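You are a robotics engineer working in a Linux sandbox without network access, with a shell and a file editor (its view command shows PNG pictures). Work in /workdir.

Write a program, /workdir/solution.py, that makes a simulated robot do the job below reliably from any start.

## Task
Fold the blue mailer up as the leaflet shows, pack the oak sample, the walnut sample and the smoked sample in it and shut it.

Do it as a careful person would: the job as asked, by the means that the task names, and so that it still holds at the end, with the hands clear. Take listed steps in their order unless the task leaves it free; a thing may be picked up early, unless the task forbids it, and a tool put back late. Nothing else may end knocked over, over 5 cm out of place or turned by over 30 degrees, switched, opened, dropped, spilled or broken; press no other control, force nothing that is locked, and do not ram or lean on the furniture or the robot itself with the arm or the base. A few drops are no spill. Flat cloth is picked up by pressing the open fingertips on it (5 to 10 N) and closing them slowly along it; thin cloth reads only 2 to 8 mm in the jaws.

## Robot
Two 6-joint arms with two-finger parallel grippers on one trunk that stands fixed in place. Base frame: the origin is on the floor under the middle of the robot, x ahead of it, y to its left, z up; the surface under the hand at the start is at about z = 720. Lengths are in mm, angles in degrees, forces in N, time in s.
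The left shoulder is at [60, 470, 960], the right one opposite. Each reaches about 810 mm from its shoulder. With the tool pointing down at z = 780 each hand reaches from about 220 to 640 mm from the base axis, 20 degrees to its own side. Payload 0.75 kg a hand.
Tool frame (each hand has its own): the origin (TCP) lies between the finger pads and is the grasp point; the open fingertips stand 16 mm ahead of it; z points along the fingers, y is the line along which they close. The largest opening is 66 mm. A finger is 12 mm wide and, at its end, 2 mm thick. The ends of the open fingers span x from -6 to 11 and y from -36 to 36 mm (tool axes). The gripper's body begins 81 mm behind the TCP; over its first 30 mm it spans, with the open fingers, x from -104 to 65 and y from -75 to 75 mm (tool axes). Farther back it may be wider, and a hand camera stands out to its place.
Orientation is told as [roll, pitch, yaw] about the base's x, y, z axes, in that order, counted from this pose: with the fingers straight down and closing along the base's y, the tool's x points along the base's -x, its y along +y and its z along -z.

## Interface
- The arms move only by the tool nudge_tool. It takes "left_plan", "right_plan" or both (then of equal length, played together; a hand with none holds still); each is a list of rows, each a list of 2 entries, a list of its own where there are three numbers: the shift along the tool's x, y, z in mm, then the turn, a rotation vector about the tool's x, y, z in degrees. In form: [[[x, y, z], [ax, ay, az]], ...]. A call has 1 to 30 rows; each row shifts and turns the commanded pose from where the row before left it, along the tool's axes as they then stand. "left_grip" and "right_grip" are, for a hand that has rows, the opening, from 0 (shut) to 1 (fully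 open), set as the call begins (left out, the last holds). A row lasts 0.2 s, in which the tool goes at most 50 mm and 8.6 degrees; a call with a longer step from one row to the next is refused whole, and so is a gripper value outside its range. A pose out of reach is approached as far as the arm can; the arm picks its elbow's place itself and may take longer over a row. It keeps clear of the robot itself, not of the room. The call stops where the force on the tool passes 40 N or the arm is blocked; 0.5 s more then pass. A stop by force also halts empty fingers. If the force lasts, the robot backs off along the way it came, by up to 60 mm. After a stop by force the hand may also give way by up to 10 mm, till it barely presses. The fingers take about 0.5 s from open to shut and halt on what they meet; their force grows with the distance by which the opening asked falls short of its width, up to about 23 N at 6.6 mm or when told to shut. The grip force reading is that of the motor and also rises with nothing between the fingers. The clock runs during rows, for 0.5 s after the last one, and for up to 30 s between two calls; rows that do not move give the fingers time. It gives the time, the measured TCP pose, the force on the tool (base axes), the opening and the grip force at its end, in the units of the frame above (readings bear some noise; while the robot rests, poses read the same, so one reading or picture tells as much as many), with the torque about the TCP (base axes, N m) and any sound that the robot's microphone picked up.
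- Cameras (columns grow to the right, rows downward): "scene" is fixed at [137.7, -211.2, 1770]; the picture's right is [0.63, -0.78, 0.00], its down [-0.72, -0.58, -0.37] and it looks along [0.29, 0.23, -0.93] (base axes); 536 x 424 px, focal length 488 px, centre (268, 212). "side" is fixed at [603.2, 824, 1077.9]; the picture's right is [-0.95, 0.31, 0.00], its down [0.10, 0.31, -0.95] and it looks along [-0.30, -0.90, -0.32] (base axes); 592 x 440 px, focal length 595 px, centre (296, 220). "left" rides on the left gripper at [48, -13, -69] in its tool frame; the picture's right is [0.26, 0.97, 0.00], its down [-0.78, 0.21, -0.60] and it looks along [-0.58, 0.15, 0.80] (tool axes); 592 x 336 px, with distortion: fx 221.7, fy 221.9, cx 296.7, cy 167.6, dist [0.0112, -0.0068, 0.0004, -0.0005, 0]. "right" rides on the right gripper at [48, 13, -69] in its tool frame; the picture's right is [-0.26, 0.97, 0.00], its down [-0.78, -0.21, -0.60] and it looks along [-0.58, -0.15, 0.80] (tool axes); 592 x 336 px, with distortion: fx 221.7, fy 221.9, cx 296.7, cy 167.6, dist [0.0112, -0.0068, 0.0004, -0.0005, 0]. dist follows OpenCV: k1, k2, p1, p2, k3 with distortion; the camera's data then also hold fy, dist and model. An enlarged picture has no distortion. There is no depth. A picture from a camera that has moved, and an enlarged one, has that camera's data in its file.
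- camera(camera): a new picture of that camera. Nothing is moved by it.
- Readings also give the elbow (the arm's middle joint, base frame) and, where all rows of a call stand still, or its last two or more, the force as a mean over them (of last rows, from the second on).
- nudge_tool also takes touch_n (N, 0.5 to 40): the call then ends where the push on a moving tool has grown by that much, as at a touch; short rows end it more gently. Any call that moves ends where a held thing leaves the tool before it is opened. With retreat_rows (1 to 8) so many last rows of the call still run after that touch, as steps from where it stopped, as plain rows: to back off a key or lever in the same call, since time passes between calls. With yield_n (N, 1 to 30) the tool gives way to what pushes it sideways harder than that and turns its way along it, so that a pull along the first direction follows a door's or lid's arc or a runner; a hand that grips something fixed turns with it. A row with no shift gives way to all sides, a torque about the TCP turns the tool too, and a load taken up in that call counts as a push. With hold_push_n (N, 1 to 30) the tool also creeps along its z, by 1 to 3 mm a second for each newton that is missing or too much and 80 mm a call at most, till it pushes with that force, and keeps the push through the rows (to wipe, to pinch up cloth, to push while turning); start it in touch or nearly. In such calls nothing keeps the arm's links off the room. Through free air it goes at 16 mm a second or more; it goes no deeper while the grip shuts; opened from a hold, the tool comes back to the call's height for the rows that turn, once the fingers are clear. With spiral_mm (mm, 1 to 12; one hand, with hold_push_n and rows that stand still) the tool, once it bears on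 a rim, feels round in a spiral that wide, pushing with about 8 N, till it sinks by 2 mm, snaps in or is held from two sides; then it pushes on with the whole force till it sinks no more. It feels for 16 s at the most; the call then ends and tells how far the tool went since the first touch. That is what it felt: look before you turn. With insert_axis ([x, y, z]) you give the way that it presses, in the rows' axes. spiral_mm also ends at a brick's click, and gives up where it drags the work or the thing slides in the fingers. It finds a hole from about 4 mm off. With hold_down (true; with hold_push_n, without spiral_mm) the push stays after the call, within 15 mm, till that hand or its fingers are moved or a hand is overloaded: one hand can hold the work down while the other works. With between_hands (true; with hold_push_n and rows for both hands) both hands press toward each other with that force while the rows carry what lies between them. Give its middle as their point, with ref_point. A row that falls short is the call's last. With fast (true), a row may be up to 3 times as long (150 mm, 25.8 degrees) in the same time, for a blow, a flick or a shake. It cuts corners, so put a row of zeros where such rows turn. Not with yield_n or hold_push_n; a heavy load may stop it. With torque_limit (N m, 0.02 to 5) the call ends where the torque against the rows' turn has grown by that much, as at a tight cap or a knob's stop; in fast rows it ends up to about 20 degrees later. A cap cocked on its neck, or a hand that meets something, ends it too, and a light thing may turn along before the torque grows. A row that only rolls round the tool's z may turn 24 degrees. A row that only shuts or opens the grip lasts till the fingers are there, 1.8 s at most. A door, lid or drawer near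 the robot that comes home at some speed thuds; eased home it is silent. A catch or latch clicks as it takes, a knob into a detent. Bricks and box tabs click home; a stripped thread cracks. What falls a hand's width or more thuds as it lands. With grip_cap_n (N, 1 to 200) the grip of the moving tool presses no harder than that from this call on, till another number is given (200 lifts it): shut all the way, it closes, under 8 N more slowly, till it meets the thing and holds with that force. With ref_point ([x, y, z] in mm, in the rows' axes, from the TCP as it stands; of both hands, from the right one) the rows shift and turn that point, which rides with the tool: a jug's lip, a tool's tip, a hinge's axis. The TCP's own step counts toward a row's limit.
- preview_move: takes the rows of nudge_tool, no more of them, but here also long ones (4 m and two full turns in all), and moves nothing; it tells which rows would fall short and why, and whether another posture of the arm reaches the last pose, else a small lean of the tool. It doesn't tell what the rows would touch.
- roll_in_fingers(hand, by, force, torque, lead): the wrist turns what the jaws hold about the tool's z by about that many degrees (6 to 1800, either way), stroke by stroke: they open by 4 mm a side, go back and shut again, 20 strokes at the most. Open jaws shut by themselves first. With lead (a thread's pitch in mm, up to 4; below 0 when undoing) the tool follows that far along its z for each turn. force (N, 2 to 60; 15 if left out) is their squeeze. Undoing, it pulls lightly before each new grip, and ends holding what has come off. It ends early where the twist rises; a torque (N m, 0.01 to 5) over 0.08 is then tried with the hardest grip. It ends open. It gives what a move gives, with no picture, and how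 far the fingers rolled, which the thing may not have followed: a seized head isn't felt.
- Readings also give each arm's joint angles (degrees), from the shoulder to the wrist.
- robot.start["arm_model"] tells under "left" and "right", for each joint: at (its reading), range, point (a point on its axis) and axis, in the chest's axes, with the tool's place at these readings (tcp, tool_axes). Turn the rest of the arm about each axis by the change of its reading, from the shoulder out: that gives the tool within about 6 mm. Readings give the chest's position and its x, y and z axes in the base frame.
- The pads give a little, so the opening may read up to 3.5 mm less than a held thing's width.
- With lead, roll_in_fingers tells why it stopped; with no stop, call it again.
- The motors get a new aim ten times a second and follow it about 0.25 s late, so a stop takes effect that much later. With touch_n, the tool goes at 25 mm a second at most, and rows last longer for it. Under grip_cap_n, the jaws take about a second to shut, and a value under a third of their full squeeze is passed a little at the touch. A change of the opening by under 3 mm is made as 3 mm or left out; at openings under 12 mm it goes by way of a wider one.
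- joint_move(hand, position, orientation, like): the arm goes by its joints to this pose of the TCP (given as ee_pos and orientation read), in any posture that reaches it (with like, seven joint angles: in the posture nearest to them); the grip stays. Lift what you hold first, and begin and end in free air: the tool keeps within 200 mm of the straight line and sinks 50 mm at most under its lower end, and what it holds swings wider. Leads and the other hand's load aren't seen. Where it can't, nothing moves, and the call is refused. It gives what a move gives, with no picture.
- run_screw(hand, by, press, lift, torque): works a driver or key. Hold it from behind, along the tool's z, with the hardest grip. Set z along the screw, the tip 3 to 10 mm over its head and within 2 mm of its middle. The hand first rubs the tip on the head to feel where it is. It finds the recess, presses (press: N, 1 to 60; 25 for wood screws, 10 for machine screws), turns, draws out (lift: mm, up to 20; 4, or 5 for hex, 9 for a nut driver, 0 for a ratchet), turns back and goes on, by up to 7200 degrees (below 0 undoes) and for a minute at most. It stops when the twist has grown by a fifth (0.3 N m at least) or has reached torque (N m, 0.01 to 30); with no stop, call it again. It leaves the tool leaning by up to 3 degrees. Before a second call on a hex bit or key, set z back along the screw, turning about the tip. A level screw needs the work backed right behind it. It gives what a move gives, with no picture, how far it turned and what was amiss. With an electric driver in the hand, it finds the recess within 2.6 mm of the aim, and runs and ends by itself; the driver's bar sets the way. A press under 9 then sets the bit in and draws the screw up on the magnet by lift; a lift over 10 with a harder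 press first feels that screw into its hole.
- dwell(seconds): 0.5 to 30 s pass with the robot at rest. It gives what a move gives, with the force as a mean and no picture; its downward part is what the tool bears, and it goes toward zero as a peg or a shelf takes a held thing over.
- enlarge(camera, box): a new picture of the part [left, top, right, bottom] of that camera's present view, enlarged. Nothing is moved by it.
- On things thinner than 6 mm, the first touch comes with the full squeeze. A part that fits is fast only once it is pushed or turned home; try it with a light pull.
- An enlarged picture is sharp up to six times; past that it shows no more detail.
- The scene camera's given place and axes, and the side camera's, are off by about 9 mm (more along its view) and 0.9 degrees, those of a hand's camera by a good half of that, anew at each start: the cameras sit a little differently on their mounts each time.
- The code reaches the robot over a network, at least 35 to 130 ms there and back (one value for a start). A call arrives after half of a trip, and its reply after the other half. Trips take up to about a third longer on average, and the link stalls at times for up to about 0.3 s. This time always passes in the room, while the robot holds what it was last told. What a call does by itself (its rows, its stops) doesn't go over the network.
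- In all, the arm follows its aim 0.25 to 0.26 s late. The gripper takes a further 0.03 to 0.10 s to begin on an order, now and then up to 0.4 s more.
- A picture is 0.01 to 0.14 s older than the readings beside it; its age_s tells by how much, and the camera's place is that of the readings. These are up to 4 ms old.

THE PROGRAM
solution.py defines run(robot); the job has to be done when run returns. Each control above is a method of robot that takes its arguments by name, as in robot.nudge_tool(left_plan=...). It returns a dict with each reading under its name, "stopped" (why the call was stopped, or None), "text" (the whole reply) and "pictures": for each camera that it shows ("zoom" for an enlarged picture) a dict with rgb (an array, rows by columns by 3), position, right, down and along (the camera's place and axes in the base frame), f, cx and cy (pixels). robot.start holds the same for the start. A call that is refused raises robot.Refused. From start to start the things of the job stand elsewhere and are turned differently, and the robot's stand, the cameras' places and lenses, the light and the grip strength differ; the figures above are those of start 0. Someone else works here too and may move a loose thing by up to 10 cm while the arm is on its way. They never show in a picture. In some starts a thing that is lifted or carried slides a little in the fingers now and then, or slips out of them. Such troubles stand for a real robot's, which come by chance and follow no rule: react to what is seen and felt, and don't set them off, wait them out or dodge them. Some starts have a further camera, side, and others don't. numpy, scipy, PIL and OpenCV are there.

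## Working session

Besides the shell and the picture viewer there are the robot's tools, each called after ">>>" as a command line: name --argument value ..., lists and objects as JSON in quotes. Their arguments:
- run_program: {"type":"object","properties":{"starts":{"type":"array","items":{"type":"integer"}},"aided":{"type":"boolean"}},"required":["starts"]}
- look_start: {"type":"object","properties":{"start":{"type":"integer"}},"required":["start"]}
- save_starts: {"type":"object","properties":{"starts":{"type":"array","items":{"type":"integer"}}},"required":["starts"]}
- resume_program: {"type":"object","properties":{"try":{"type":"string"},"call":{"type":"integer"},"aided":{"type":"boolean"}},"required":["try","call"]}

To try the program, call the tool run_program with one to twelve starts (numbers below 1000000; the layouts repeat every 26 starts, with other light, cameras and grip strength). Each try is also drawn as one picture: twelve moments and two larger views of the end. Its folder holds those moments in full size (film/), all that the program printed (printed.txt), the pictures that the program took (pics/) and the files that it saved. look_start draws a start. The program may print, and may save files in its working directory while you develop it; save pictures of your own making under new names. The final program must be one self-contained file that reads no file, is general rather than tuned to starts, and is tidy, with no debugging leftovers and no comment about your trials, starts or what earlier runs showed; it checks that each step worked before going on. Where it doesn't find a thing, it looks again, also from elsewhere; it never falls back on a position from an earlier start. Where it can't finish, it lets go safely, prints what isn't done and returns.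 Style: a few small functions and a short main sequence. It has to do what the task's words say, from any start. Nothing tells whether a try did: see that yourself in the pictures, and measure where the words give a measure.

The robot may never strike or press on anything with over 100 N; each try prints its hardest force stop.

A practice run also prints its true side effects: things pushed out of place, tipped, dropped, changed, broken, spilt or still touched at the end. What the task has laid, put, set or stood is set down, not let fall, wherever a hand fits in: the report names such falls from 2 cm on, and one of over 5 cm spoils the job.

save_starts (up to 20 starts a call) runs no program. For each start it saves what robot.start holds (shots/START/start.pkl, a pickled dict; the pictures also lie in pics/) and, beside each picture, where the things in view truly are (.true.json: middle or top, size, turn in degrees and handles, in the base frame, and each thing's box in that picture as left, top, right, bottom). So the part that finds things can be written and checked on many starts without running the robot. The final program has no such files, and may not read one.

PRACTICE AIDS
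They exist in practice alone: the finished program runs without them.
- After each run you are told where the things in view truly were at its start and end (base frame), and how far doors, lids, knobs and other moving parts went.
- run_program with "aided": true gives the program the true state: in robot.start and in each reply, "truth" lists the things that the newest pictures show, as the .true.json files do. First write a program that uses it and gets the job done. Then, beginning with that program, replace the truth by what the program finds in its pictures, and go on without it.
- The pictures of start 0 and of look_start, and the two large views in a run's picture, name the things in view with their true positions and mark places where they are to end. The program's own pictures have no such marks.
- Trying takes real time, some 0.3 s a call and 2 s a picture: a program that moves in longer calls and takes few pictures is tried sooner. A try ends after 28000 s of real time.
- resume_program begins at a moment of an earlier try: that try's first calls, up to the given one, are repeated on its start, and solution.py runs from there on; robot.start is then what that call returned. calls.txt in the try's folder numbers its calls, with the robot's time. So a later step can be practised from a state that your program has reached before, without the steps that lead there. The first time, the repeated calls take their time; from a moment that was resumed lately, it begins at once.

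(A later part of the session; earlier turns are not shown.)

```bash
cd /workdir && cat src/h_folding.py
```

```text
# ---------------------------------------------------------------- holding the mailer

def hold_down(hand, spot, push, width):
    """Press the card on the table with the fingertips."""
    hand.fly(shift(spot, z=90), width)
    hand.go(shift(spot, z=9), 30)
    hand.settle()
    hand.go(spot, 3)
    hand.press((0, 0, push[2]))
    hand.press(push)


def let_up(hand):
    hand.press(STILL)
    hand.go(shift(hand.at(), z=6), 6)
    hand.back_off(30, 100)
    hand.home()


def stands_at(mailer, station):
    distance, angle = gap(mailer.place, station)
    return distance < 10 and angle < 2.5


def drag(hands, station, spot):
    """Drag the blank to a station, with a fingertip of each hand on it."""
    def tips(place, height=0.0):
        return {hand.name: pose(hand.placed(aimed((*spot, 5.5 + height)), place)[:3, 3],
                                hand.placed(aimed(STILL, 25), BENCH)[:3, :3]) for hand in hands}

    rig, start, down = hands[0].rig, hands[0].eyes.mailer.place, np.array([0, 0, -5.0])
    marks = [tips(between(start, station, share)) for share in np.linspace(0, 1, 9)]
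    paths = {name: np.array([mark[name] for mark in marks]) for name in HANDS}
    leads = {name: [down + 3 * unit(step) for step in np.diff(path[:, :3, 3], axis=0)] for name, path in paths.items()}
    rig.travel(tips(start, 70), dict.fromkeys(HANDS, 0))
    rig.move(tips(start, 8))
    rig.settle(*HANDS, within=2)
    rig.move(marks[0], 3)
    rig.move({name: path[[0, *range(9), -1, -1]] for name, path in paths.items()}, 8,
             pushes={name: [down, lead[0], *lead, lead[-1], down] for name, lead in leads.items()})
    rig.move({name: [path[-1], shift(path[-1], z=70)] for name, path in paths.items()}, 15,
             pushes=dict.fromkeys(HANDS, STILL))
    hands[0].eyes.mailer.place = station
    both_fly(hands, HOME)


def slide(left, right, station):
    """Slide the blank to a station, with the fingertips as far apart as the robot's stand lets them be."""
    eyes = left.eyes
    right.look()
    for _ in range(5):
        if not stands_at(eyes.mailer, station):
            spots = [(u, v) for u, v in ((170, 10), (130, 25), (110, 75), (100, 150))
                     if carry(eyes.mailer.place, [(u, v, 0), (-u, v, 0)])[:, 0].min() > 285]
            drag((left, right), station, (spots + [(100, 165)])[0])
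            right.look()
    if not stands_at(eyes.mailer, station):
        raise Trouble("the blank does not slide to its place")


def pinch_wall(hand, way_in, width, force):
    """Take the front wall between the fingers, bring the box to the bench and press it down there."""
    hand.fly(way_in[0], width)
    hand.go(way_in[1:-1])
    hand.settle()
    hand.go(way_in[-1], 8)
    hand.grip(0, 5)
    if not stands_at(hand.eyes.mailer, BENCH):
        hand.eyes.mailer.place = BENCH
        hand.go(way_in[-1], 6)
    hand.press((0, 0, -force))


def unpinch_wall(hand, way_in):
    hand.press(STILL)
    hand.grip(24, 3)
    hand.go(way_in[-2::-1])
    hand.home()


UPRIGHT_PINCH = [aimed((150, -60, 130), 18, 0, -180), aimed((56, -51.5, 90), 18, 0, -180),
                 aimed((46, -51.5, 36), 18, 0, -180)]
LEANING_PINCH = [aimed(spot, 37) for spot in ((176, -61.5, 99), (76, -51.5, 89), (59, -51.5, 75), (46, -51.5, 49))]


def hold_front(hand):
    pinch_wall(hand, UPRIGHT_PINCH, 62, 10)
    hand.folds["front"] = 90.0
    hand.other.look()


def release_front(hand):
    unpinch_wall(hand, UPRIGHT_PINCH)


# ---------------------------------------------------------------- the front and back walls

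def catch_edge(hand, panel, point, out, twist, tilt, push, lift):
    """Give a crease its first set: the edge sticks to a finger that pushes against it, and is lifted.

    The finger ends just over the table under the edge. Gives the point of the edge that it took.
    """
    def at(spot, angle=0):
        return finger(swung(panel, spot, angle), out, twist, 10 + angle / 8, tilt, OPENING)

    outward, edge, top = heading(out), np.array([*point, 0.0]), 40
    hand.fly(at(edge + 7 * outward + (0, 0, 70)), OPENING)
    hand.go(at(edge + 7 * outward + (0, 0, 7)))
    hand.settle()
    hand.go(at(edge + 7 * outward), 3)
    hand.press((0, 0, -4))
    edge[2] = np.clip((hand.at() - at(edge))[2, 3], -4, 4)
    hand.go(at(edge), 1, (0, 0, -2) - push * outward)

    def grab(angle):
        force = (0, 0, lift * min(angle / 10, 1)) - push * outward
        return swung(panel, edge + force, angle) - swung(panel, edge, angle)

    hand.sweep(partial(at, edge), 0, top, 4, grab, 7)
    hand.sweep(partial(at, edge), top, 15, 5, lambda angle: -0.8 * push * outward * (angle - 15) / (top - 15))
    hand.go([at(edge + 14 * outward, 15), at(edge + 14 * outward + (0, 0, 1.8))], 5)
    hand.go(at(edge - 5 * outward + (0, 0, 1.8)), 4)
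    return edge


def arc_push(side, force):
    """The push that folds the front (side -1) or the back (side 1) wall, which grows downward past upright."""
    return lambda angle: (0, -side * force * sin(angle), force * cos(angle) - np.interp(angle, (130, 152), (0, 6)))


def lift_back(hand, failures):
    edge = catch_edge(hand, "back", (92, 200.8), 71, -19, 20, 4 + failures % 3, 1.2 + 0.3 * (failures % 3))

    def under(angle):
        deeper = min(angle, 60) / 6
        return finger(swung("back", edge + (deeper - 2, -7 - deeper, 0), angle), 71, -19, 10, 20 + angle / 10, OPENING)

    hand.sweep(under, 1, 92, 10, arc_push(1, 1.6))
    hand.wait()
    hand.sweep(under, 92, 35)
    hand.go([shift(under(35), 70, 0, 10), shift(under(35), 100, -100, 40)])


def lift_front(hand, failures):
    edge = catch_edge(hand, "front", (22, -112.8), -90, 0, 24, 9 + failures % 3, 3.5)

    def under(angle):
        deeper = min(angle, 60) / 6
        return finger(swung("front", edge + (3.5 * deeper, 5 + deeper, -1), angle), -90, 0, 10, 24 + deeper, OPENING)

    hand.sweep(under, 2, 105, 10, arc_push(-1, 3))
    hand.wait()
    hand.sweep(under, 105, 45)
    hand.go(shift(under(45), 30, -4, 70))


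def crease_front(hand, failures):
    """Fold the front wall far over, so that it springs back to upright."""
    def behind(angle):
        radius = np.interp(angle, (60, 85, 100, 140), (47, 55, 55, 47))
        return finger(swung("front", (-25, -51.5 - radius, -0.7), angle), -90, 0, 10, 20, 40)

    start, top = min(hand.folds["front"] - 30, 55), 147 + failures ** 2
    entry = shift(behind(start), y=-8)
    hand.fly(shift(entry, 20, 0, 70), 40)
    hand.go([shift(entry, z=45), entry], 15)
    hand.sweep(behind, start, 128, 10, arc_push(-1, 3))
    hand.sweep(behind, 128, top, 0.8, arc_push(-1, 3), 6)
    hand.wait(6)
    hand.sweep(behind, top, 66)
    hand.go(shift(behind(66), 30, 0, 70))


def behind_back(angle, across=95, radius=128, lean=10, width=0):
    """A finger behind the back wall or what hangs on it, by default the wing."""
    return finger(swung("back", (across, 51.5 + radius, -1), angle), 90, 0, lean,
                  np.interp(across, (70, 95), (10, 25)), width)


def push_back(hand, start, top, width=0):
    """Get a finger behind the wing and fold the back wall with it."""
    behind = partial(behind_back, width=width)
    hand.fly(shift(behind(start), x=80), width)
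    hand.go(behind(start), 10)
    hand.sweep(behind, start, top, 12, arc_push(1, 1.5))


def leave_back(hand, top, end, width=0):
    behind = partial(behind_back, width=width)
    hand.sweep(behind, top, end, 12)
    hand.go(shift(behind(end), x=80))


def crease_back(hand, failures):
    """Fold the back wall far over, so that it springs back to upright."""
    if hand.folds["back"] < 68:
        push_back(hand, hand.folds["back"] - 10, 130, 50)
        hand.wait(3)
        leave_back(hand, 130, 58, 50)
    top, push, low = 150 + 3 * failures, arc_push(1, 3), partial(behind_back, across=62, radius=48, lean=25)
    push_back(hand, 55, 130)
    hand.go([behind_back(132, 70, 110, 20), low(132)], 8, [arc_push(1, 1.5)(130), push(130)])
    hand.sweep(low, 132, top, 0.8, push, 6)
    hand.insist(push(top), 14)
    hand.wait(6)
    hand.go([low(132), behind_back(130, 70, 110, 20), behind_back(130)], 8, STILL)
    leave_back(hand, 130, 70)


def right_back(hand, failures):
    """Stand the back wall up again, as far as its ears let it go."""
    push_back(hand, min(hand.folds["back"] - 16, 62), 98)
    hand.wait(2 + 3 * failures)
    leave_back(hand, 98, 70)


def fold_wall(left, right, station, hold, action, expected, least):
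    """Work on a wall with the right hand, while the left holds the blank down, till the wall rests folded."""
    wall = next(iter(expected))
    for failures in range(6):
        slide(left, right, station)
        if left.attempt(hold_down, *hold):
            right.look()
            right.attempt(action, failures)
            let_up(left)
        right.look(expected)
        if right.folds[wall] >= least:
            return
    raise Trouble(f"the {wall} wall rests at {right.folds[wall]:.0f} degrees")


def raise_back(left, right):
    fold_wall(left, right, NEAR, (aimed((0, -20, 5), 30), (0, 0, -12), 60), lift_back, {"back": 45}, 28)


def raise_front(left, right):
    fold_wall(left, right, FAR, (aimed((-8, 26, 5.5), 40), (0, -4, -16), 36), lift_front, {"front": 58}, 40)


def crease_walls(left, right):
    fold_wall(left, right, FAR, (aimed((180, 8, 5), 35), (0, -2, -15), 60), crease_front,
              {"front": 90, "left front ear": -25, "right front ear": -25}, 83)
    fold_wall(left, right, BENCH, (aimed((185, 0, 5), 30), (0, 0, -14), 60), crease_back,
              {"back": 88, "front": 82, "left back ear": -25, "right back ear": -25}, 83)


# ---------------------------------------------------------------- ears and side walls

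def swing_flap(hand, pose_at, push_at, start, top, most):
    """Fold an ear or a wing far in with the shut fingers, so that it springs back to square."""
    hand.fly(pose_at(start) @ pose((0, 0, -110)), 0)
    hand.go(pose_at(start), 15)
    hand.sweep(pose_at, start, top, 6, push_at)
    hand.insist(push_at(top), most)
    hand.wait()
    hand.sweep(pose_at, top, 70)
    hand.go(shift(pose_at(70), 80, 0, 15), 15)


def fold_ear(hand, wall):
    ear, side = f"right {wall} ear", 1 if wall == "back" else -1

    def behind(angle):
        twist = np.interp(angle, (-60, 60, 150), (15, -22, -30) if side > 0 else (0, -5, 2))
        out = np.interp(angle, (-40, 20), (1, 0))
        return aimed(carry(hand.frame(ear, {ear: angle}), (117 + 8 * out, side * (67.5 + 12 * out), -5)),
                     48, twist, twist)

    def swing_ear(hand, failures):
        start, top = min(hand.folds[f"{hand.name} {wall} ear"], -15) - 28, (153 if side > 0 else 158) + 3 * failures
        swing_flap(hand, behind, lambda angle: 1.5 * hand.frame(ear, {ear: angle})[:3, 2], start, top, 3 + failures)

    hand.fold(swing_ear, {f"{hand.name} {wall} ear": 88, wall: hand.folds[wall]}, 80)


def fold_ears(left, right):
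    for hand in (right, left):
        hand.other.look()
        hold_front(hand.other)
        fold_ear(hand, "back")
        fold_ear(hand, "front")
        if hand is right:
            release_front(left)


def raise_side(hand, failures):
    """While the other hand lifts the mailer a little, get a finger under the side flap, and stand the flap up."""
    def under(angle, off=-2):
        lean, depth = np.interp(angle, (0, 90), (35, 25)), np.interp(angle, (0, 30, 70), (9, 10, 20))
        spot = swung("right outer", (215, -12, 0), angle) + (off - depth * sin(lean), 0, -depth * cos(lean))
        return finger(spot, 0, -90, lean, 0, OPENING)

    holder, held = hand.other, hand.other.arm.aim()
    hand.fly(shift(under(5, 18), z=80), OPENING)
    holder.press(STILL)
    hand.rig.move({holder.name: shift(held, z=20 + 4 * failures)}, 4)
    hand.go(shift(under(5, 18), z=8))
    hand.settle()
    hand.go([under(5, 18), under(5)], 4)
    hand.go(under(9), 4, (-1, 0, 1))
    hand.rig.move({holder.name: held}, 4)
    holder.press((0, 0, -10))
    hand.sweep(under, 9, 90, 10, lambda angle: (-1.5, 0, 1.2 * cos(angle)))
    hand.wait(2)
    hand.sweep(lambda angle: under(angle, 0), 90, 42)
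    hand.go([shift(under(42, 0), 30, 0, 20), aimed((240, -20, 150), 5)])


def astride(across, height, width, lean=0):
    """The open hand over a side wall, with its inner finger's tip at a point."""
    return finger((across, -6, height), 180, 90, -lean, -12, width)


def roll_side(hand):
    """Push the side wall upright and roll its inner half over the ears, till the hand is astride the wall."""
    def rolled(angle):
        return astride(85 - 38 * sin(angle) + 4 * cos(angle), 63 + 38 * cos(angle) + 4 * sin(angle), 60, 12)

    hand.fly(astride(215, 150, 60, 5), 60)
    hand.go(astride(210, 60, 60, 12))
    hand.go([astride(*spot, 60, 12) for spot in ((165, 78), (140, 95), (110, 105), (94, 103))], 8, (-1, 0, 0))
    hand.go([rolled(angle) for angle in (15, 30, 45, 60, 75)], 6, (-1.5, 0, -2))
    release_front(hand.other)
    hand.go([rolled(90), astride(43, 48, 60, 8), astride(42, 35, 60)], 4, (0, 0, -2))


def latch_side(hand):
    """Squeeze the two halves of the wall together and slide down them, till the tab is in its slot."""
    for width, height in ((48, 33), (38, 24), (30, 17)):
        hand.go(astride(90 - width, height, width), 4, (0, 0, -3), width)
    for depth in (13, 10, 8, 8):
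        hand.go(astride(64, depth, 26), 4, (0, 0, -4), 26)
        hand.insist((0, 0, -1), 14)
        hand.press(STILL)
        hand.go(astride(85, depth, 0), 3, width=0)
        hand.grip(0, 3)
        hand.grip(0, grip_cap_n=7)
        hand.go(astride(85, 4, 0), 1, (0, 0, -8))
        hand.press(STILL)
        hand.grip(26, 1, grip_cap_n=200)
        if "click" in hand.rig.heard:
            break
    hand.go(astride(52, 14, 62), 8, width=62)
    hand.go([astride(45, 30, 62), astride(40, 90, 62)], 10)
    hand.go(astride(190, 120, 62), 30)


def close_side(hand):
    roll_side(hand)
    latch_side(hand)


def fold_side(hand):
    """With the other hand on the front wall, make one side wall; that hand ends clear."""
    outer, top, inner = (f"{hand.name} {panel}" for panel in ("outer", "top", "inner"))
    for _ in range(3):
        hand.fold(right_back, {"back": 87}, 83)
        hand.fold(raise_side, {outer: 48}, 25)
        hand.rig.heard = ""
        hand.attempt(close_side)
        if hand.other.arm.width < 10:
            release_front(hand.other)
        if "click" in hand.rig.heard:
            hand.eyes.lock({outer: 90, top: 88, inner: 92, "front": 89.5,
                            f"{hand.name} front ear": 90, f"{hand.name} back ear": 90})
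            hand.look({"back": 89}, 8)
            return
        hand.look({outer: 60, top: 55, inner: 55}, 40)
        hold_front(hand.other)
    raise Trouble(f"the {hand.name} wall's tab does not catch")


def fold_sides(left, right):
    fold_side(left)
    hold_front(left)
    fold_side(right)


# ---------------------------------------------------------------- the lid

def bend_tuck(hand, failures):
    """Take the tuck flap by its end from the side and roll it over."""
    def pinched(angle):
        return hand.frame("tuck", {"tuck": angle}) @ pose((54, 248, 1.5), [(0, 0, -1), (1, 0, 0), (0, -1, 0)])

    start, top = hand.folds["tuck"], 140 + 4 * failures
    hand.fly(aimed((260, 0, 190), 15))
    hand.fly(shift(pinched(start), 110, 0, 30), 44)
    hand.go([shift(pinched(start), 70, 0, 8), pinched(start)], 15)
    hand.settle()
    hand.grip(0, 5)
    hand.sweep(pinched, start, top)
    hand.wait()
    hand.sweep(pinched, top, 72)
    hand.grip(20)
    hand.go([shift(pinched(72), 40), shift(pinched(72), 130, 0, 30)], 15)
    hand.fly(aimed((260, 0, 170), 25))


def swing_wing(hand, failures):
    def frame(angle):
        give = np.interp(angle, (-20, 10, 55, 90, 130), (0, 11, 11, 4, -3))
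        return hand.frame("right wing", {"right wing": angle, "lid": hand.folds["lid"] + give})

    def behind(angle):
        twist = np.interp(angle, (-30, 60, 150), (15, 0, -20))
        return aimed(carry(frame(angle), (np.interp(angle, (40, 110), (120, 115)), 159.4, -5)), 65, twist, twist)

    swing_flap(hand, behind, lambda angle: np.interp(angle, (-20, 10), (0, 3)) * frame(angle)[:3, 2], -40,
               153 + 2 * failures, 8)


def bend_flaps(left, right):
    right.look()
    right.fold(bend_tuck, {"tuck": 65, "lid": 0}, 52)
    for hand in (right, left):
        pinch_wall(hand.other, LEANING_PINCH, 26, 8)
        hand.look()
        hand.fold(swing_wing, {f"{hand.name} wing": 90, "lid": 0}, 84)
        unpinch_wall(hand.other, LEANING_PINCH)
        hand.look()


def crease_lid(hand, failures):
    """Push the lid over, with the tuck flap still outside, so that it stays half shut."""
    def behind(angle):
        return finger(carry(hand.frame("lid", {"lid": angle}), (0, 192, -2)), 90, 0,
                      np.interp(angle, (0, 60), (12, 0)), np.interp(angle, (0, 80), (36, 18)))

    start, top = hand.folds["lid"] - 14, 76 + 4 * failures
    hand.fly(aimed((200, 80, 170), 25), 0)
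    hand.go(behind(start))
    hand.sweep(behind, start, top, 5, lambda angle: (0, -2 * cos(angle), -2 * sin(angle) - 1), 6)
    hand.wait()
    hand.sweep(behind, top, 30, 6)
    hand.go([shift(behind(30), 10, 10, 40), aimed((200, 40, 190), 20)])


def round_corner(hand, lid, tuck):
    """The hand over the corner between lid and tuck flap, with a fingertip on each, and the opening for that."""
    folds = {"lid": lid, "tuck": tuck}
    front = carry(hand.frame("tuck", folds), (-10, 245, 0))
    _, along, up = carry(hand.frame("lid", folds), (-10, 186, 0)) - front
    return finger(front, -90, 0, np.degrees(np.arctan2(up, along)), 22, np.hypot(up, along)), np.hypot(up, along)


def lead_tuck(hand, failures):
    """Bend the tuck flap under the lid till it meets the wings, and lead it in behind the front wall."""
    def inward(lid, tuck, force):
        return force * hand.frame("tuck", {"lid": lid, "tuck": tuck})[:3, 2]

    rest, tight, force = np.array([hand.folds["lid"], hand.folds["tuck"]]), 112, 3 + 0.5 * failures
    start, width = round_corner(hand, *rest - (0, 4))
    hand.fly(aimed((200, 0, 190), 20), width)
    hand.go([shift(start, z=50), shift(start, z=8)])
    hand.settle()
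    hand.go(start, 3)
    for share, gain in ((0.1, 0.8), (0.3, 0.5), (0.55, 0), (0.8, 0), (1, 0)):
        folds = rest + ((42, tight) - rest) * share
        squeezed, width = round_corner(hand, *folds)
        hand.go([squeezed] * 2, 3, inward(*folds, force * share ** 2), width)
        hand.arm.learn(gain)
    angles = (50, 58, 66)
    hand.go([round_corner(hand, lid, tight)[0] for lid in angles], 3, [inward(lid, tight, force) for lid in angles])


def tuck_in(hand, failures):
    """Lead the tuck flap in, and press the lid home with the finger that lies on it."""
    def on_lid(angle, width):
        spot = carry(hand.frame("lid", {"lid": angle}), (-10, 186, 0))
        return finger(spot, 90, 0, np.interp(angle, (66, 90), (-32, -5)), 22, width)

    lead_tuck(hand, failures)
    for angle, width in ((68, 38), (71, 46), (75, 56)):
        hand.go(on_lid(angle, width), 3, STILL, width)
    hand.go([on_lid(82, 56), on_lid(90, 56)], 3, (0, 0, -3))
    hand.press((0, 0, -10))
    hand.wait()
    hand.press(STILL)
    hand.go(shift(on_lid(90, 56), z=20), 2)
    hand.go([shift(on_lid(90, 56), z=90), aimed((200, 0, 170), 15)])


def hold_side(hand):
    """Lay the flank of a finger lightly on the side wall's top: pressed hard, it would cut in and stick."""
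    spot = finger((84, -12, 66), 0, -90, 71)
    hand.fly(shift(spot, 90, 0, 50), 0)
    hand.go(shift(spot, 6, 0, 10))
    hand.settle()
    hand.go([shift(spot, z=4), spot], 3)
    hand.press((0, 0, -10))


def shut_lid(left, right):
    for failures in range(4):
        hold_side(left)
        right.look()
        right.fold(crease_lid, {"lid": 45, "tuck": right.folds["tuck"]}, 33)
        right.attempt(tuck_in, failures)
        let_up(left)
        right.look({"lid": 90, "tuck": 88})
        if right.folds["lid"] >= 83:
            return
    raise Trouble("the lid does not stay shut")
```

```bash
cd /workdir && python3 dev/t7.py '068_start5*' '068_start6[0-2]' 2>&1 | grep -c NONE; cat src/*.py > solution.py && python3 -m py_compile solution.py && cp solution.py dev/solution_v2.py && wc -l solution.py
```

```text
0
1859 solution.py
```

>>> run_program --starts '[144,145,146,147,148,149,150,151,152,153,154,155]'

```text
start 144: the program ran to its end; ended at 1800 s after 800 calls; force stops 0; side effects: none; picture: runs/072_start144/film.png
truly, at the start (base frame, mm): blue mailer middle [328.0, -14.0, 721.0], turned -79.0 degrees; oak sample middle [470.0, 301.0, 728.0], turned -158.0 degrees; blue mailer inside top [332.0, -14.0, 723.0], turned -79.0 degrees; walnut sample middle [547.0, 218.0, 728.0], turned -1.0 degrees; smoked sample middle [510.0, -177.0, 728.0], turned 35.0 degrees; blue mailer right back ear middle [428.0, -104.0, 721.0], turned to 0.0 degrees (shut 90.0, open 0.0); blue mailer right outer wall middle [351.0, -131.0, 721.0], turned to -0.0 degrees (shut 90.0, open 0.0); blue mailer right wall top middle [357.0, -164.0, 721.0], turned to -0.0 degrees (shut 90.0, open 0.0); blue mailer right inner wall middle [364.0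, -197.0, 721.0], turned to -0.0 degrees (shut 90.0, open 0.0); blue mailer back wall middle [409.0, 1.0, 721.0], turned to -0.0 degrees (shut 90.0, open 0.0); blue mailer right lid wing middle [507.0, -81.0, 721.0], turned to 0.0 degrees (shut 90.0, open 0.0); blue mailer right front ear middle [269.0, -135.0, 721.0], turned to -0.0 degrees (shut 90.0, open 0.0); blue mailer lid middle [488.0, 17.0, 721.0], turned to -0.0 degrees (shut 90.0, open 0.0); blue mailer front wall middle [248.0, -30.0, 721.0], turned to 0.0 degrees (shut 90.0, open 0.0); blue mailer left inner wall middle [293.0, 168.0, 721.0], turned to -0.0 degrees (shut 90.0, open 0.0); blue mailer left wall top middle [299.0, 136.0, 721.0], turned to -0.0 degrees (shut 90.0, open 0.0)
truly, at the end (base frame, mm): blue mailer middle [374.0, -2.0, 721.0], turned -92.0 degrees; oak sample middle [377.0, 29.0, 731.0], turned 173.0 degrees; blue mailer inside top [378.0, -2.0, 723.0], turned -92.0 degrees; walnut sample middle [376.0, -28.0, 731.0], turned -2.0 degrees; smoked sample middle [378.0, -2.0, 747.0], turned -2.0 degrees; blue mailer left wall top middle [376.0, 83.0, 782.0], turned to 94.4 degrees (shut 90.0, open 0.0); blue mailer right wall top middle [371.0, -87.0, 783.0], turned to 80.8 degrees (shut 90.0, open 0.0); blue mailer left outer wall middle [377.0, 86.0, 752.0], turned to 89.6 degrees (shut 90.0, open 0.0); blue mailer left front ear middle [347.0, 84.0, 751.0], turned to 89.4 degrees (shut 90.0, open 0.0); blue mailer right outer wall middle [371.0, -91.0, 752.0], turned to 89.6 degrees (shut 90.0, open 0.0); blue mailer left inner wall middle [376.0, 79.0, 752.0], turned to 84.9 degrees (shut 90.0, open 0.0); blue mailer left lid wing middle [377.0, 74.0, 758.0], turned to 90.9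 degrees (shut 90.0, open 0.0); blue mailer right front ear middle [342.0, -86.0, 751.0], turned to 89.5 degrees (shut 90.0, open 0.0); blue mailer right inner wall middle [371.0, -84.0, 754.0], turned to 98.5 degrees (shut 90.0, open 0.0); blue mailer left back ear middle [405.0, 82.0, 750.0], turned to 89.5 degrees (shut 90.0, open 0.0); blue mailer right lid wing middle [372.0, -80.0, 758.0], turned to 89.0 degrees (shut 90.0, open 0.0)
truly, parts that move: blue mailer right back ear turns from 90 (shut) to 0 (open) degrees: 0 at the start, -29.6 to 154.9 on the way, 89.5 at the end; blue mailer right outer wall turns from 90 (shut) to 0 (open) degrees: -0 at the start, -0 to 90.4 on the way, 89.6 at the end; blue mailer right wall top turns from 90 (shut) to 0 (open) degrees: -0 at the start, -0.2 to 99.4 on the way, 80.8 at the end; blue mailer right inner wall turns from 90 (shut) to 0 (open) degrees: -0 at the start, -0 to 112.3 on the way, 98.5 at the end; blue mailer back wall turns from 90 (shut) to 0 (open) degrees: -0 at the start, -0 to 148.7 on the way, 91.1 at the end; blue mailer right lid wing turns from 90 (shut) to 0 (open) degrees: 0 at the start, -15.9 to 150.6 on the way, 89 at the end; blue mailer right front ear turns from 90 (shut) to 0 (open) degrees: -0 at the start, -34.7 to 160.7 on the way, 89.5 at the end; blue mailer lid turns from 90 (shut) to 0 (open) degrees: -0 at the start, -4.3 to 91.5 on the way, 91.4 at the end
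stow: the sample is not in the fingers
stow: the sample is not in the fingers
The mailer is folded, packed and shut.

start 145: the program ran to its end; ended at 1703 s after 750 calls; force stops 0; side effects: none; picture: runs/072_start145/film.png
truly, at the start (base frame, mm): blue mailer middle [344.0, -68.0, 721.0], turned -109.0 degrees; oak sample middle [360.0, 198.0, 728.0], turned 173.0 degrees; blue mailer inside top [348.0, -69.0, 723.0], turned -109.0 degrees; walnut sample middle [504.0, 271.0, 728.0], turned 17.0 degrees; smoked sample middle [407.0, -321.0, 728.0], turned -108.0 degrees; blue mailer right outer wall middle [305.0, -180.0, 721.0], turned to -0.0 degrees (shut 90.0, open 0.0); blue mailer right wall top middle [294.0, -212.0, 721.0], turned to -0.0 degrees (shut 90.0, open 0.0); blue mailer right back ear middle [385.0, -196.0, 721.0], turned to 0.0 degrees (shut 90.0, open 0.0); blue mailer right front ear middle [232.0, -143.0, 721.0], turned to -0.0 degrees (shut 90.0, open 0.0); blue mailer back wall middle [422.0, -95.0, 721.0], turned to -0.0 degrees (shut 90.0, open 0.0); blue mailer front wall middle [267.0, -41.0, 721.0], turned to 0.0 degrees (shut 90.0, open 0.0); blue mailer right inner wall middle [283.0, -243.0, 721.0], turned to -0.0 degrees (shut 90.0, open 0.0); blue mailer right lid wing middle [465.0, -215.0, 721.0], turned to 0.0 degrees (shut 90.0, open 0.0); blue mailer left front ear middle [303.0, 60.0, 721.0], turned to -0.0 degrees (shut 90.0, open 0.0); blue mailer left inner wall middle [405.0, 108.0, 721.0], turned to -0.0 degrees (shut 90.0, open 0.0); blue mailer left wall top middle [394.0, 77.0, 721.0], turned to -0.0 degrees (shut 90.0, open 0.0)
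truly, at the end (base frame, mm): blue mailer middle [371.0, 0.0, 721.0], turned -92.0 degrees; oak sample middle [374.0, 32.0, 731.0], turned 173.0 degrees; blue mailer inside top [375.0, 0.0, 723.0], turned -92.0 degrees; walnut sample middle [370.0, -27.0, 731.0], turned -3.0 degrees; smoked sample middle [373.0, 4.0, 747.0], turned -4.0 degrees; blue mailer left wall top middle [374.0, 85.0, 782.0], turned to 94.9 degrees (shut 90.0, open 0.0); blue mailer right wall top middle [367.0, -85.0, 783.0], turned to 81.1 degrees (shut 90.0, open 0.0); blue mailer left outer wall middle [374.0, 89.0, 752.0], turned to 89.6 degrees (shut 90.0, open 0.0); blue mailer left front ear middle [345.0, 86.0, 751.0], turned to 89.4 degrees (shut 90.0, open 0.0); blue mailer right outer wall middle [367.0, -88.0, 752.0], turned to 89.6 degrees (shut 90.0, open 0.0); blue mailer left lid wing middle [375.0, 77.0, 758.0], turned to 89.0 degrees (shut 90.0, open 0.0); blue mailer left inner wall middle [374.0, 81.0, 752.0], turned to 84.4 degrees (shut 90.0, open 0.0); blue mailer right front ear middle [338.0, -84.0, 751.0], turned to 89.5 degrees (shut 90.0, open 0.0); blue mailer right inner wall middle [367.0, -81.0, 754.0], turned to 98.2 degrees (shut 90.0, open 0.0); blue mailer left back ear middle [402.0, 84.0, 750.0], turned to 89.5 degrees (shut 90.0, open 0.0); blue mailer right lid wing middle [369.0, -77.0, 758.0], turned to 89.0 degrees (shut 90.0, open 0.0)
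truly, parts that move: blue mailer right outer wall turns from 90 (shut) to 0 (open) degrees: -0 at the start, -0 to 90.4 on the way, 89.6 at the end; blue mailer right wall top turns from 90 (shut) to 0 (open) degrees: -0 at the start, -0.2 to 98.2 on the way, 81.1 at the end; blue mailer right back ear turns from 90 (shut) to 0 (open) degrees: 0 at the start, -33.6 to 152.3 on the way, 89.5 at the end; blue mailer right front ear turns from 90 (shut) to 0 (open) degrees: -0 at the start, -31.1 to 160 on the way, 89.5 at the end; blue mailer back wall turns from 90 (shut) to 0 (open) degrees: -0 at the start, -0 to 149.8 on the way, 91.1 at the end; blue mailer front wall turns from 90 (shut) to 0 (open) degrees: 0 at the start, 0 to 149.5 on the way, 89.3 at the end; blue mailer right inner wall turns from 90 (shut) to 0 (open) degrees: -0 at the start, -0 to 108.1 on the way, 98.2 at the end; blue mailer right lid wing turns from 90 (shut) to 0 (open) degrees: 0 at the start, -18 to 146.3 on the way, 89 at the end
The mailer is folded, packed and shut.

start 146: the program ran to its end; ended at 1755 s after 785 calls; force stops 0; side effects: none; picture: runs/072_start146/film.png
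truly, at the start (base frame, mm): blue mailer middle [381.0, -169.0, 721.0], turned -104.0 degrees; oak sample middle [572.0, 202.0, 728.0], turned 151.0 degrees; blue mailer inside top [385.0, -170.0, 723.0], turned -104.0 degrees; walnut sample middle [529.0, 33.0, 728.0], turned -92.0 degrees; smoked sample middle [447.0, -419.0, 728.0], turned 94.0 degrees; blue mailer right outer wall middle [353.0, -285.0, 721.0], turned to -0.0 degrees (shut 90.0, open 0.0); blue mailer right wall top middle [345.0, -318.0, 721.0], turned to -0.0 degrees (shut 90.0, open 0.0); blue mailer right inner wall middle [337.0, -350.0, 721.0], turned to -0.0 degrees (shut 90.0, open 0.0); blue mailer left inner wall middle [426.0, 11.0, 721.0], turned to -0.0 degrees (shut 90.0, open 0.0); blue mailer right back ear middle [434.0, -293.0, 721.0], turned to 0.0 degrees (shut 90.0, open 0.0); blue mailer right front ear middle [278.0, -254.0, 721.0], turned to -0.0 degrees (shut 90.0, open 0.0); blue mailer left wall top middle [418.0, -21.0, 721.0], turned to -0.0 degrees (shut 90.0, open 0.0); blue mailer left front ear middle [329.0, -46.0, 721.0], turned to -0.0 degrees (shut 90.0, open 0.0); blue mailer left outer wall middle [410.0, -53.0, 721.0], turned to -0.0 degrees (shut 90.0, open 0.0); blue mailer back wall middle [461.0, -189.0, 721.0], turned to -0.0 degrees (shut 90.0, open 0.0); blue mailer front wall middle [302.0, -150.0, 721.0], turned to 0.0 degrees (shut 90.0, open 0.0)
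truly, at the end (base frame, mm): blue mailer middle [371.0, -3.0, 721.0], turned -95.0 degrees; oak sample middle [373.0, 27.0, 731.0], turned 176.0 degrees; blue mailer inside top [375.0, -4.0, 723.0], turned -95.0 degrees; walnut sample middle [370.0, -28.0, 731.0], turned -5.0 degrees; smoked sample middle [375.0, -1.0, 747.0], turned 175.0 degrees; brass wing nut middle [348.0, 368.0, 730.0], turned -20.0 degrees; blue mailer left wall top middle [378.0, 82.0, 782.0], turned to 94.5 degrees (shut 90.0, open 0.0); blue mailer right wall top middle [364.0, -88.0, 783.0], turned to 80.4 degrees (shut 90.0, open 0.0); steel collar middle [423.0, 370.0, 725.0], turned 180.0 degrees; blue mailer left outer wall middle [378.0, 85.0, 752.0], turned to 89.6 degrees (shut 90.0, open 0.0); blue mailer left front ear middle [349.0, 84.0, 751.0], turned to 89.4 degrees (shut 90.0, open 0.0); blue mailer right outer wall middle [363.0, -92.0, 752.0], turned to 89.6 degrees (shut 90.0, open 0.0); blue mailer left lid wing middle [378.0, 73.0, 758.0], turned to 89.9 degrees (shut 90.0, open 0.0); blue mailer left inner wall middle [377.0, 78.0, 752.0], turned to 84.8 degrees (shut 90.0, open 0.0); blue mailer right inner wall middle [364.0, -84.0, 754.0], turned to 98.8 degrees (shut 90.0, open 0.0); blue mailer right lid wing middle [366.0, -81.0, 758.0], turned to 89.0 degrees (shut 90.0, open 0.0)
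truly, parts that move: blue mailer right outer wall turns from 90 (shut) to 0 (open) degrees: -0 at the start, -0 to 90.4 on the way, 89.6 at the end; blue mailer right wall top turns from 90 (shut) to 0 (open) degrees: -0 at the start, -0.3 to 98.7 on the way, 80.4 at the end; blue mailer right inner wall turns from 90 (shut) to 0 (open) degrees: -0 at the start, -0 to 110.3 on the way, 98.8 at the end; blue mailer left inner wall turns from 90 (shut) to 0 (open) degrees: -0 at the start, -0 to 109.5 on the way, 84.8 at the end; blue mailer right back ear turns from 90 (shut) to 0 (open) degrees: 0 at the start, -29.9 to 148.1 on the way, 89.5 at the end; blue mailer right front ear turns from 90 (shut) to 0 (open) degrees: -0 at the start, -30 to 143.6 on the way, 89.5 at the end; blue mailer left wall top turns from 90 (shut) to 0 (open) degrees: -0 at the start, -0.7 to 96.3 on the way, 94.5 at the end; blue mailer left front ear turns from 90 (shut) to 0 (open) degrees: -0 at the start, -30 to 148.8 on the way, 89.4 at the end
The mailer is folded, packed and shut.

start 147: the program ran to its end; ended at 1797 s after 807 calls; force stops 0; side effects: none; picture: runs/072_start147/film.png
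truly, at the start (base frame, mm): blue mailer middle [378.0, -5.0, 721.0], turned -119.0 degrees; oak sample middle [351.0, 258.0, 728.0], turned 43.0 degrees; blue mailer inside top [381.0, -7.0, 723.0], turned -119.0 degrees; walnut sample middle [572.0, 186.0, 728.0], turned -174.0 degrees; smoked sample middle [508.0, -259.0, 728.0], turned 180.0 degrees; blue mailer left inner wall middle [469.0, 157.0, 721.0], turned to -0.0 degrees (shut 90.0, open 0.0); blue mailer left wall top middle [453.0, 129.0, 721.0], turned to -0.0 degrees (shut 90.0, open 0.0); blue mailer left front ear middle [360.0, 128.0, 721.0], turned to -0.0 degrees (shut 90.0, open 0.0); blue mailer right outer wall middle [320.0, -109.0, 721.0], turned to -0.0 degrees (shut 90.0, open 0.0); blue mailer left outer wall middle [436.0, 99.0, 721.0], turned to -0.0 degrees (shut 90.0, open 0.0); blue mailer right wall top middle [303.0, -138.0, 721.0], turned to -0.0 degrees (shut 90.0, open 0.0); blue mailer right back ear middle [396.0, -138.0, 721.0], turned to 0.0 degrees (shut 90.0, open 0.0); blue mailer right inner wall middle [287.0, -167.0, 721.0], turned to -0.0 degrees (shut 90.0, open 0.0); blue mailer right front ear middle [255.0, -59.0, 721.0], turned to -0.0 degrees (shut 90.0, open 0.0); blue mailer back wall middle [450.0, -45.0, 721.0], turned to -0.0 degrees (shut 90.0, open 0.0); blue mailer left back ear middle [501.0, 50.0, 721.0], turned to 0.0 degrees (shut 90.0, open 0.0)
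truly, at the end (base frame, mm): blue mailer middle [381.0, 2.0, 721.0], turned -91.0 degrees; oak sample middle [384.0, 31.0, 731.0], turned -1.0 degrees; blue mailer inside top [385.0, 2.0, 723.0], turned -91.0 degrees; walnut sample middle [382.0, -25.0, 731.0], turned 179.0 degrees; smoked sample middle [385.0, 5.0, 747.0], turned 179.0 degrees; blue mailer left wall top middle [382.0, 87.0, 782.0], turned to 93.5 degrees (shut 90.0, open 0.0); blue mailer right wall top middle [380.0, -84.0, 783.0], turned to 81.8 degrees (shut 90.0, open 0.0); blue mailer left outer wall middle [382.0, 90.0, 752.0], turned to 89.6 degrees (shut 90.0, open 0.0); blue mailer left front ear middle [353.0, 87.0, 751.0], turned to 89.4 degrees (shut 90.0, open 0.0); blue mailer right outer wall middle [380.0, -87.0, 752.0], turned to 89.6 degrees (shut 90.0, open 0.0); blue mailer left inner wall middle [382.0, 83.0, 752.0], turned to 85.8 degrees (shut 90.0, open 0.0); blue mailer left lid wing middle [383.0, 79.0, 758.0], turned to 89.9 degrees (shut 90.0, open 0.0); blue mailer right front ear middle [351.0, -83.0, 751.0], turned to 89.4 degrees (shut 90.0, open 0.0); brass wing nut middle [348.0, 418.0, 730.0], turned -20.0 degrees; blue mailer left back ear middle [411.0, 86.0, 750.0], turned to 89.5 degrees (shut 90.0, open 0.0); blue mailer right inner wall middle [380.0, -80.0, 754.0], turned to 97.5 degrees (shut 90.0, open 0.0)
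truly, parts that move: blue mailer left inner wall turns from 90 (shut) to 0 (open) degrees: -0 at the start, -0 to 112.4 on the way, 85.8 at the end; blue mailer left wall top turns from 90 (shut) to 0 (open) degrees: -0 at the start, -0.6 to 98.1 on the way, 93.5 at the end; blue mailer left front ear turns from 90 (shut) to 0 (open) degrees: -0 at the start, -34 to 143.8 on the way, 89.4 at the end; blue mailer right outer wall turns from 90 (shut) to 0 (open) degrees: -0 at the start, -0 to 90.4 on the way, 89.6 at the end; blue mailer left outer wall turns from 90 (shut) to 0 (open) degrees: -0 at the start, -0.6 to 90.4 on the way, 89.6 at the end; blue mailer right wall top turns from 90 (shut) to 0 (open) degrees: -0 at the start, -0.3 to 98.5 on the way, 81.8 at the end; blue mailer right back ear turns from 90 (shut) to 0 (open) degrees: 0 at the start, -30.6 to 152.2 on the way, 89.5 at the end; blue mailer right inner wall turns from 90 (shut) to 0 (open) degrees: -0 at the start, -0 to 109.3 on the way, 97.5 at the end
The mailer is folded, packed and shut.

start 148: the program ran to its end; ended at 1814 s after 814 calls; force stops 0; side effects: none; picture: runs/072_start148/film.png
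truly, at the start (base frame, mm): blue mailer middle [254.0, 89.0, 721.0], turned -70.0 degrees; oak sample middle [411.0, 356.0, 728.0], turned -113.0 degrees; blue mailer inside top [258.0, 90.0, 723.0], turned -70.0 degrees; walnut sample middle [551.0, 177.0, 728.0], turned -48.0 degrees; smoked sample middle [455.0, -254.0, 728.0], turned -71.0 degrees; blue mailer right wall top middle [306.0, -55.0, 721.0], turned to -0.0 degrees (shut 90.0, open 0.0); blue mailer right outer wall middle [294.0, -24.0, 721.0], turned to -0.0 degrees (shut 90.0, open 0.0); blue mailer right inner wall middle [317.0, -87.0, 721.0], turned to -0.0 degrees (shut 90.0, open 0.0); blue mailer right front ear middle [214.0, -40.0, 721.0], turned to -0.0 degrees (shut 90.0, open 0.0); blue mailer right back ear middle [366.0, 14.0, 721.0], turned to 0.0 degrees (shut 90.0, open 0.0); blue mailer front wall middle [177.0, 61.0, 721.0], turned to 0.0 degrees (shut 90.0, open 0.0); blue mailer back wall middle [332.0, 116.0, 721.0], turned to -0.0 degrees (shut 90.0, open 0.0); blue mailer right lid wing middle [441.0, 50.0, 721.0], turned to 0.0 degrees (shut 90.0, open 0.0); blue mailer lid middle [407.0, 143.0, 721.0], turned to -0.0 degrees (shut 90.0, open 0.0); blue mailer left front ear middle [142.0, 163.0, 721.0], turned to -0.0 degrees (shut 90.0, open 0.0); blue mailer left outer wall middle [214.0, 201.0, 721.0], turned to -0.0 degrees (shut 90.0, open 0.0)
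truly, at the end (base frame, mm): blue mailer middle [368.0, 4.0, 721.0], turned -91.0 degrees; oak sample middle [373.0, 34.0, 731.0], turned 176.0 degrees; blue mailer inside top [372.0, 4.0, 723.0], turned -91.0 degrees; walnut sample middle [369.0, -21.0, 731.0], turned -1.0 degrees; smoked sample middle [370.0, 2.0, 747.0], turned -1.0 degrees; blue mailer left wall top middle [370.0, 89.0, 782.0], turned to 94.5 degrees (shut 90.0, open 0.0); blue mailer right wall top middle [367.0, -82.0, 783.0], turned to 81.9 degrees (shut 90.0, open 0.0); blue mailer right outer wall middle [367.0, -85.0, 752.0], turned to 89.6 degrees (shut 90.0, open 0.0); blue mailer left outer wall middle [370.0, 92.0, 752.0], turned to 89.6 degrees (shut 90.0, open 0.0); blue mailer left front ear middle [341.0, 89.0, 751.0], turned to 89.4 degrees (shut 90.0, open 0.0); blue mailer right front ear middle [338.0, -81.0, 751.0], turned to 89.5 degrees (shut 90.0, open 0.0); blue mailer right inner wall middle [367.0, -78.0, 754.0], turned to 97.4 degrees (shut 90.0, open 0.0); blue mailer right lid wing middle [368.0, -74.0, 758.0], turned to 89.0 degrees (shut 90.0, open 0.0); blue mailer left inner wall middle [370.0, 85.0, 752.0], turned to 84.8 degrees (shut 90.0, open 0.0); blue mailer left lid wing middle [371.0, 80.0, 758.0], turned to 91.0 degrees (shut 90.0, open 0.0); blue mailer right back ear middle [395.0, -82.0, 750.0], turned to 89.5 degrees (shut 90.0, open 0.0)
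truly, parts that move: blue mailer right wall top turns from 90 (shut) to 0 (open) degrees: -0 at the start, -0.2 to 98.3 on the way, 81.9 at the end; blue mailer right outer wall turns from 90 (shut) to 0 (open) degrees: -0 at the start, -0 to 90.4 on the way, 89.6 at the end; blue mailer right inner wall turns from 90 (shut) to 0 (open) degrees: -0 at the start, -0 to 108 on the way, 97.4 at the end; blue mailer right front ear turns from 90 (shut) to 0 (open) degrees: -0 at the start, -28.1 to 161.4 on the way, 89.5 at the end; blue mailer right back ear turns from 90 (shut) to 0 (open) degrees: 0 at the start, -31.5 to 151.9 on the way, 89.5 at the end; blue mailer front wall turns from 90 (shut) to 0 (open) degrees: 0 at the start, 0 to 148.8 on the way, 89.3 at the end; blue mailer back wall turns from 90 (shut) to 0 (open) degrees: -0 at the start, -0 to 149.2 on the way, 91.1 at the end; blue mailer right lid wing turns from 90 (shut) to 0 (open) degrees: 0 at the start, -16.2 to 152.6 on the way, 89 at the end
The mailer is folded, packed and shut.

start 149: the program ran to its end; ended at 1718 s after 763 calls; force stops 0; side effects: none; picture: runs/072_start149/film.png
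truly, at the start (base frame, mm): blue mailer middle [353.0, -101.0, 721.0], turned -71.0 degrees; oak sample middle [385.0, 351.0, 728.0], turned -41.0 degrees; blue mailer inside top [356.0, -100.0, 723.0], turned -71.0 degrees; walnut sample middle [463.0, 143.0, 728.0], turned 143.0 degrees; smoked sample middle [610.0, -227.0, 728.0], turned -12.0 degrees; blue mailer front wall middle [275.0, -127.0, 721.0], turned to 0.0 degrees (shut 90.0, open 0.0); blue mailer right front ear middle [311.0, -229.0, 721.0], turned to -0.0 degrees (shut 90.0, open 0.0); blue mailer right outer wall middle [391.0, -214.0, 721.0], turned to -0.0 degrees (shut 90.0, open 0.0); blue mailer left inner wall middle [293.0, 75.0, 721.0], turned to -0.0 degrees (shut 90.0, open 0.0); blue mailer back wall middle [431.0, -75.0, 721.0], turned to -0.0 degrees (shut 90.0, open 0.0); blue mailer right wall top middle [401.0, -246.0, 721.0], turned to -0.0 degrees (shut 90.0, open 0.0); blue mailer left wall top middle [304.0, 44.0, 721.0], turned to -0.0 degrees (shut 90.0, open 0.0); blue mailer left front ear middle [242.0, -25.0, 721.0], turned to -0.0 degrees (shut 90.0, open 0.0); blue mailer right back ear middle [463.0, -177.0, 721.0], turned to 0.0 degrees (shut 90.0, open 0.0); blue mailer left outer wall middle [315.0, 12.0, 721.0], turned to -0.0 degrees (shut 90.0, open 0.0); blue mailer left back ear middle [395.0, 26.0, 721.0], turned to 0.0 degrees (shut 90.0, open 0.0)
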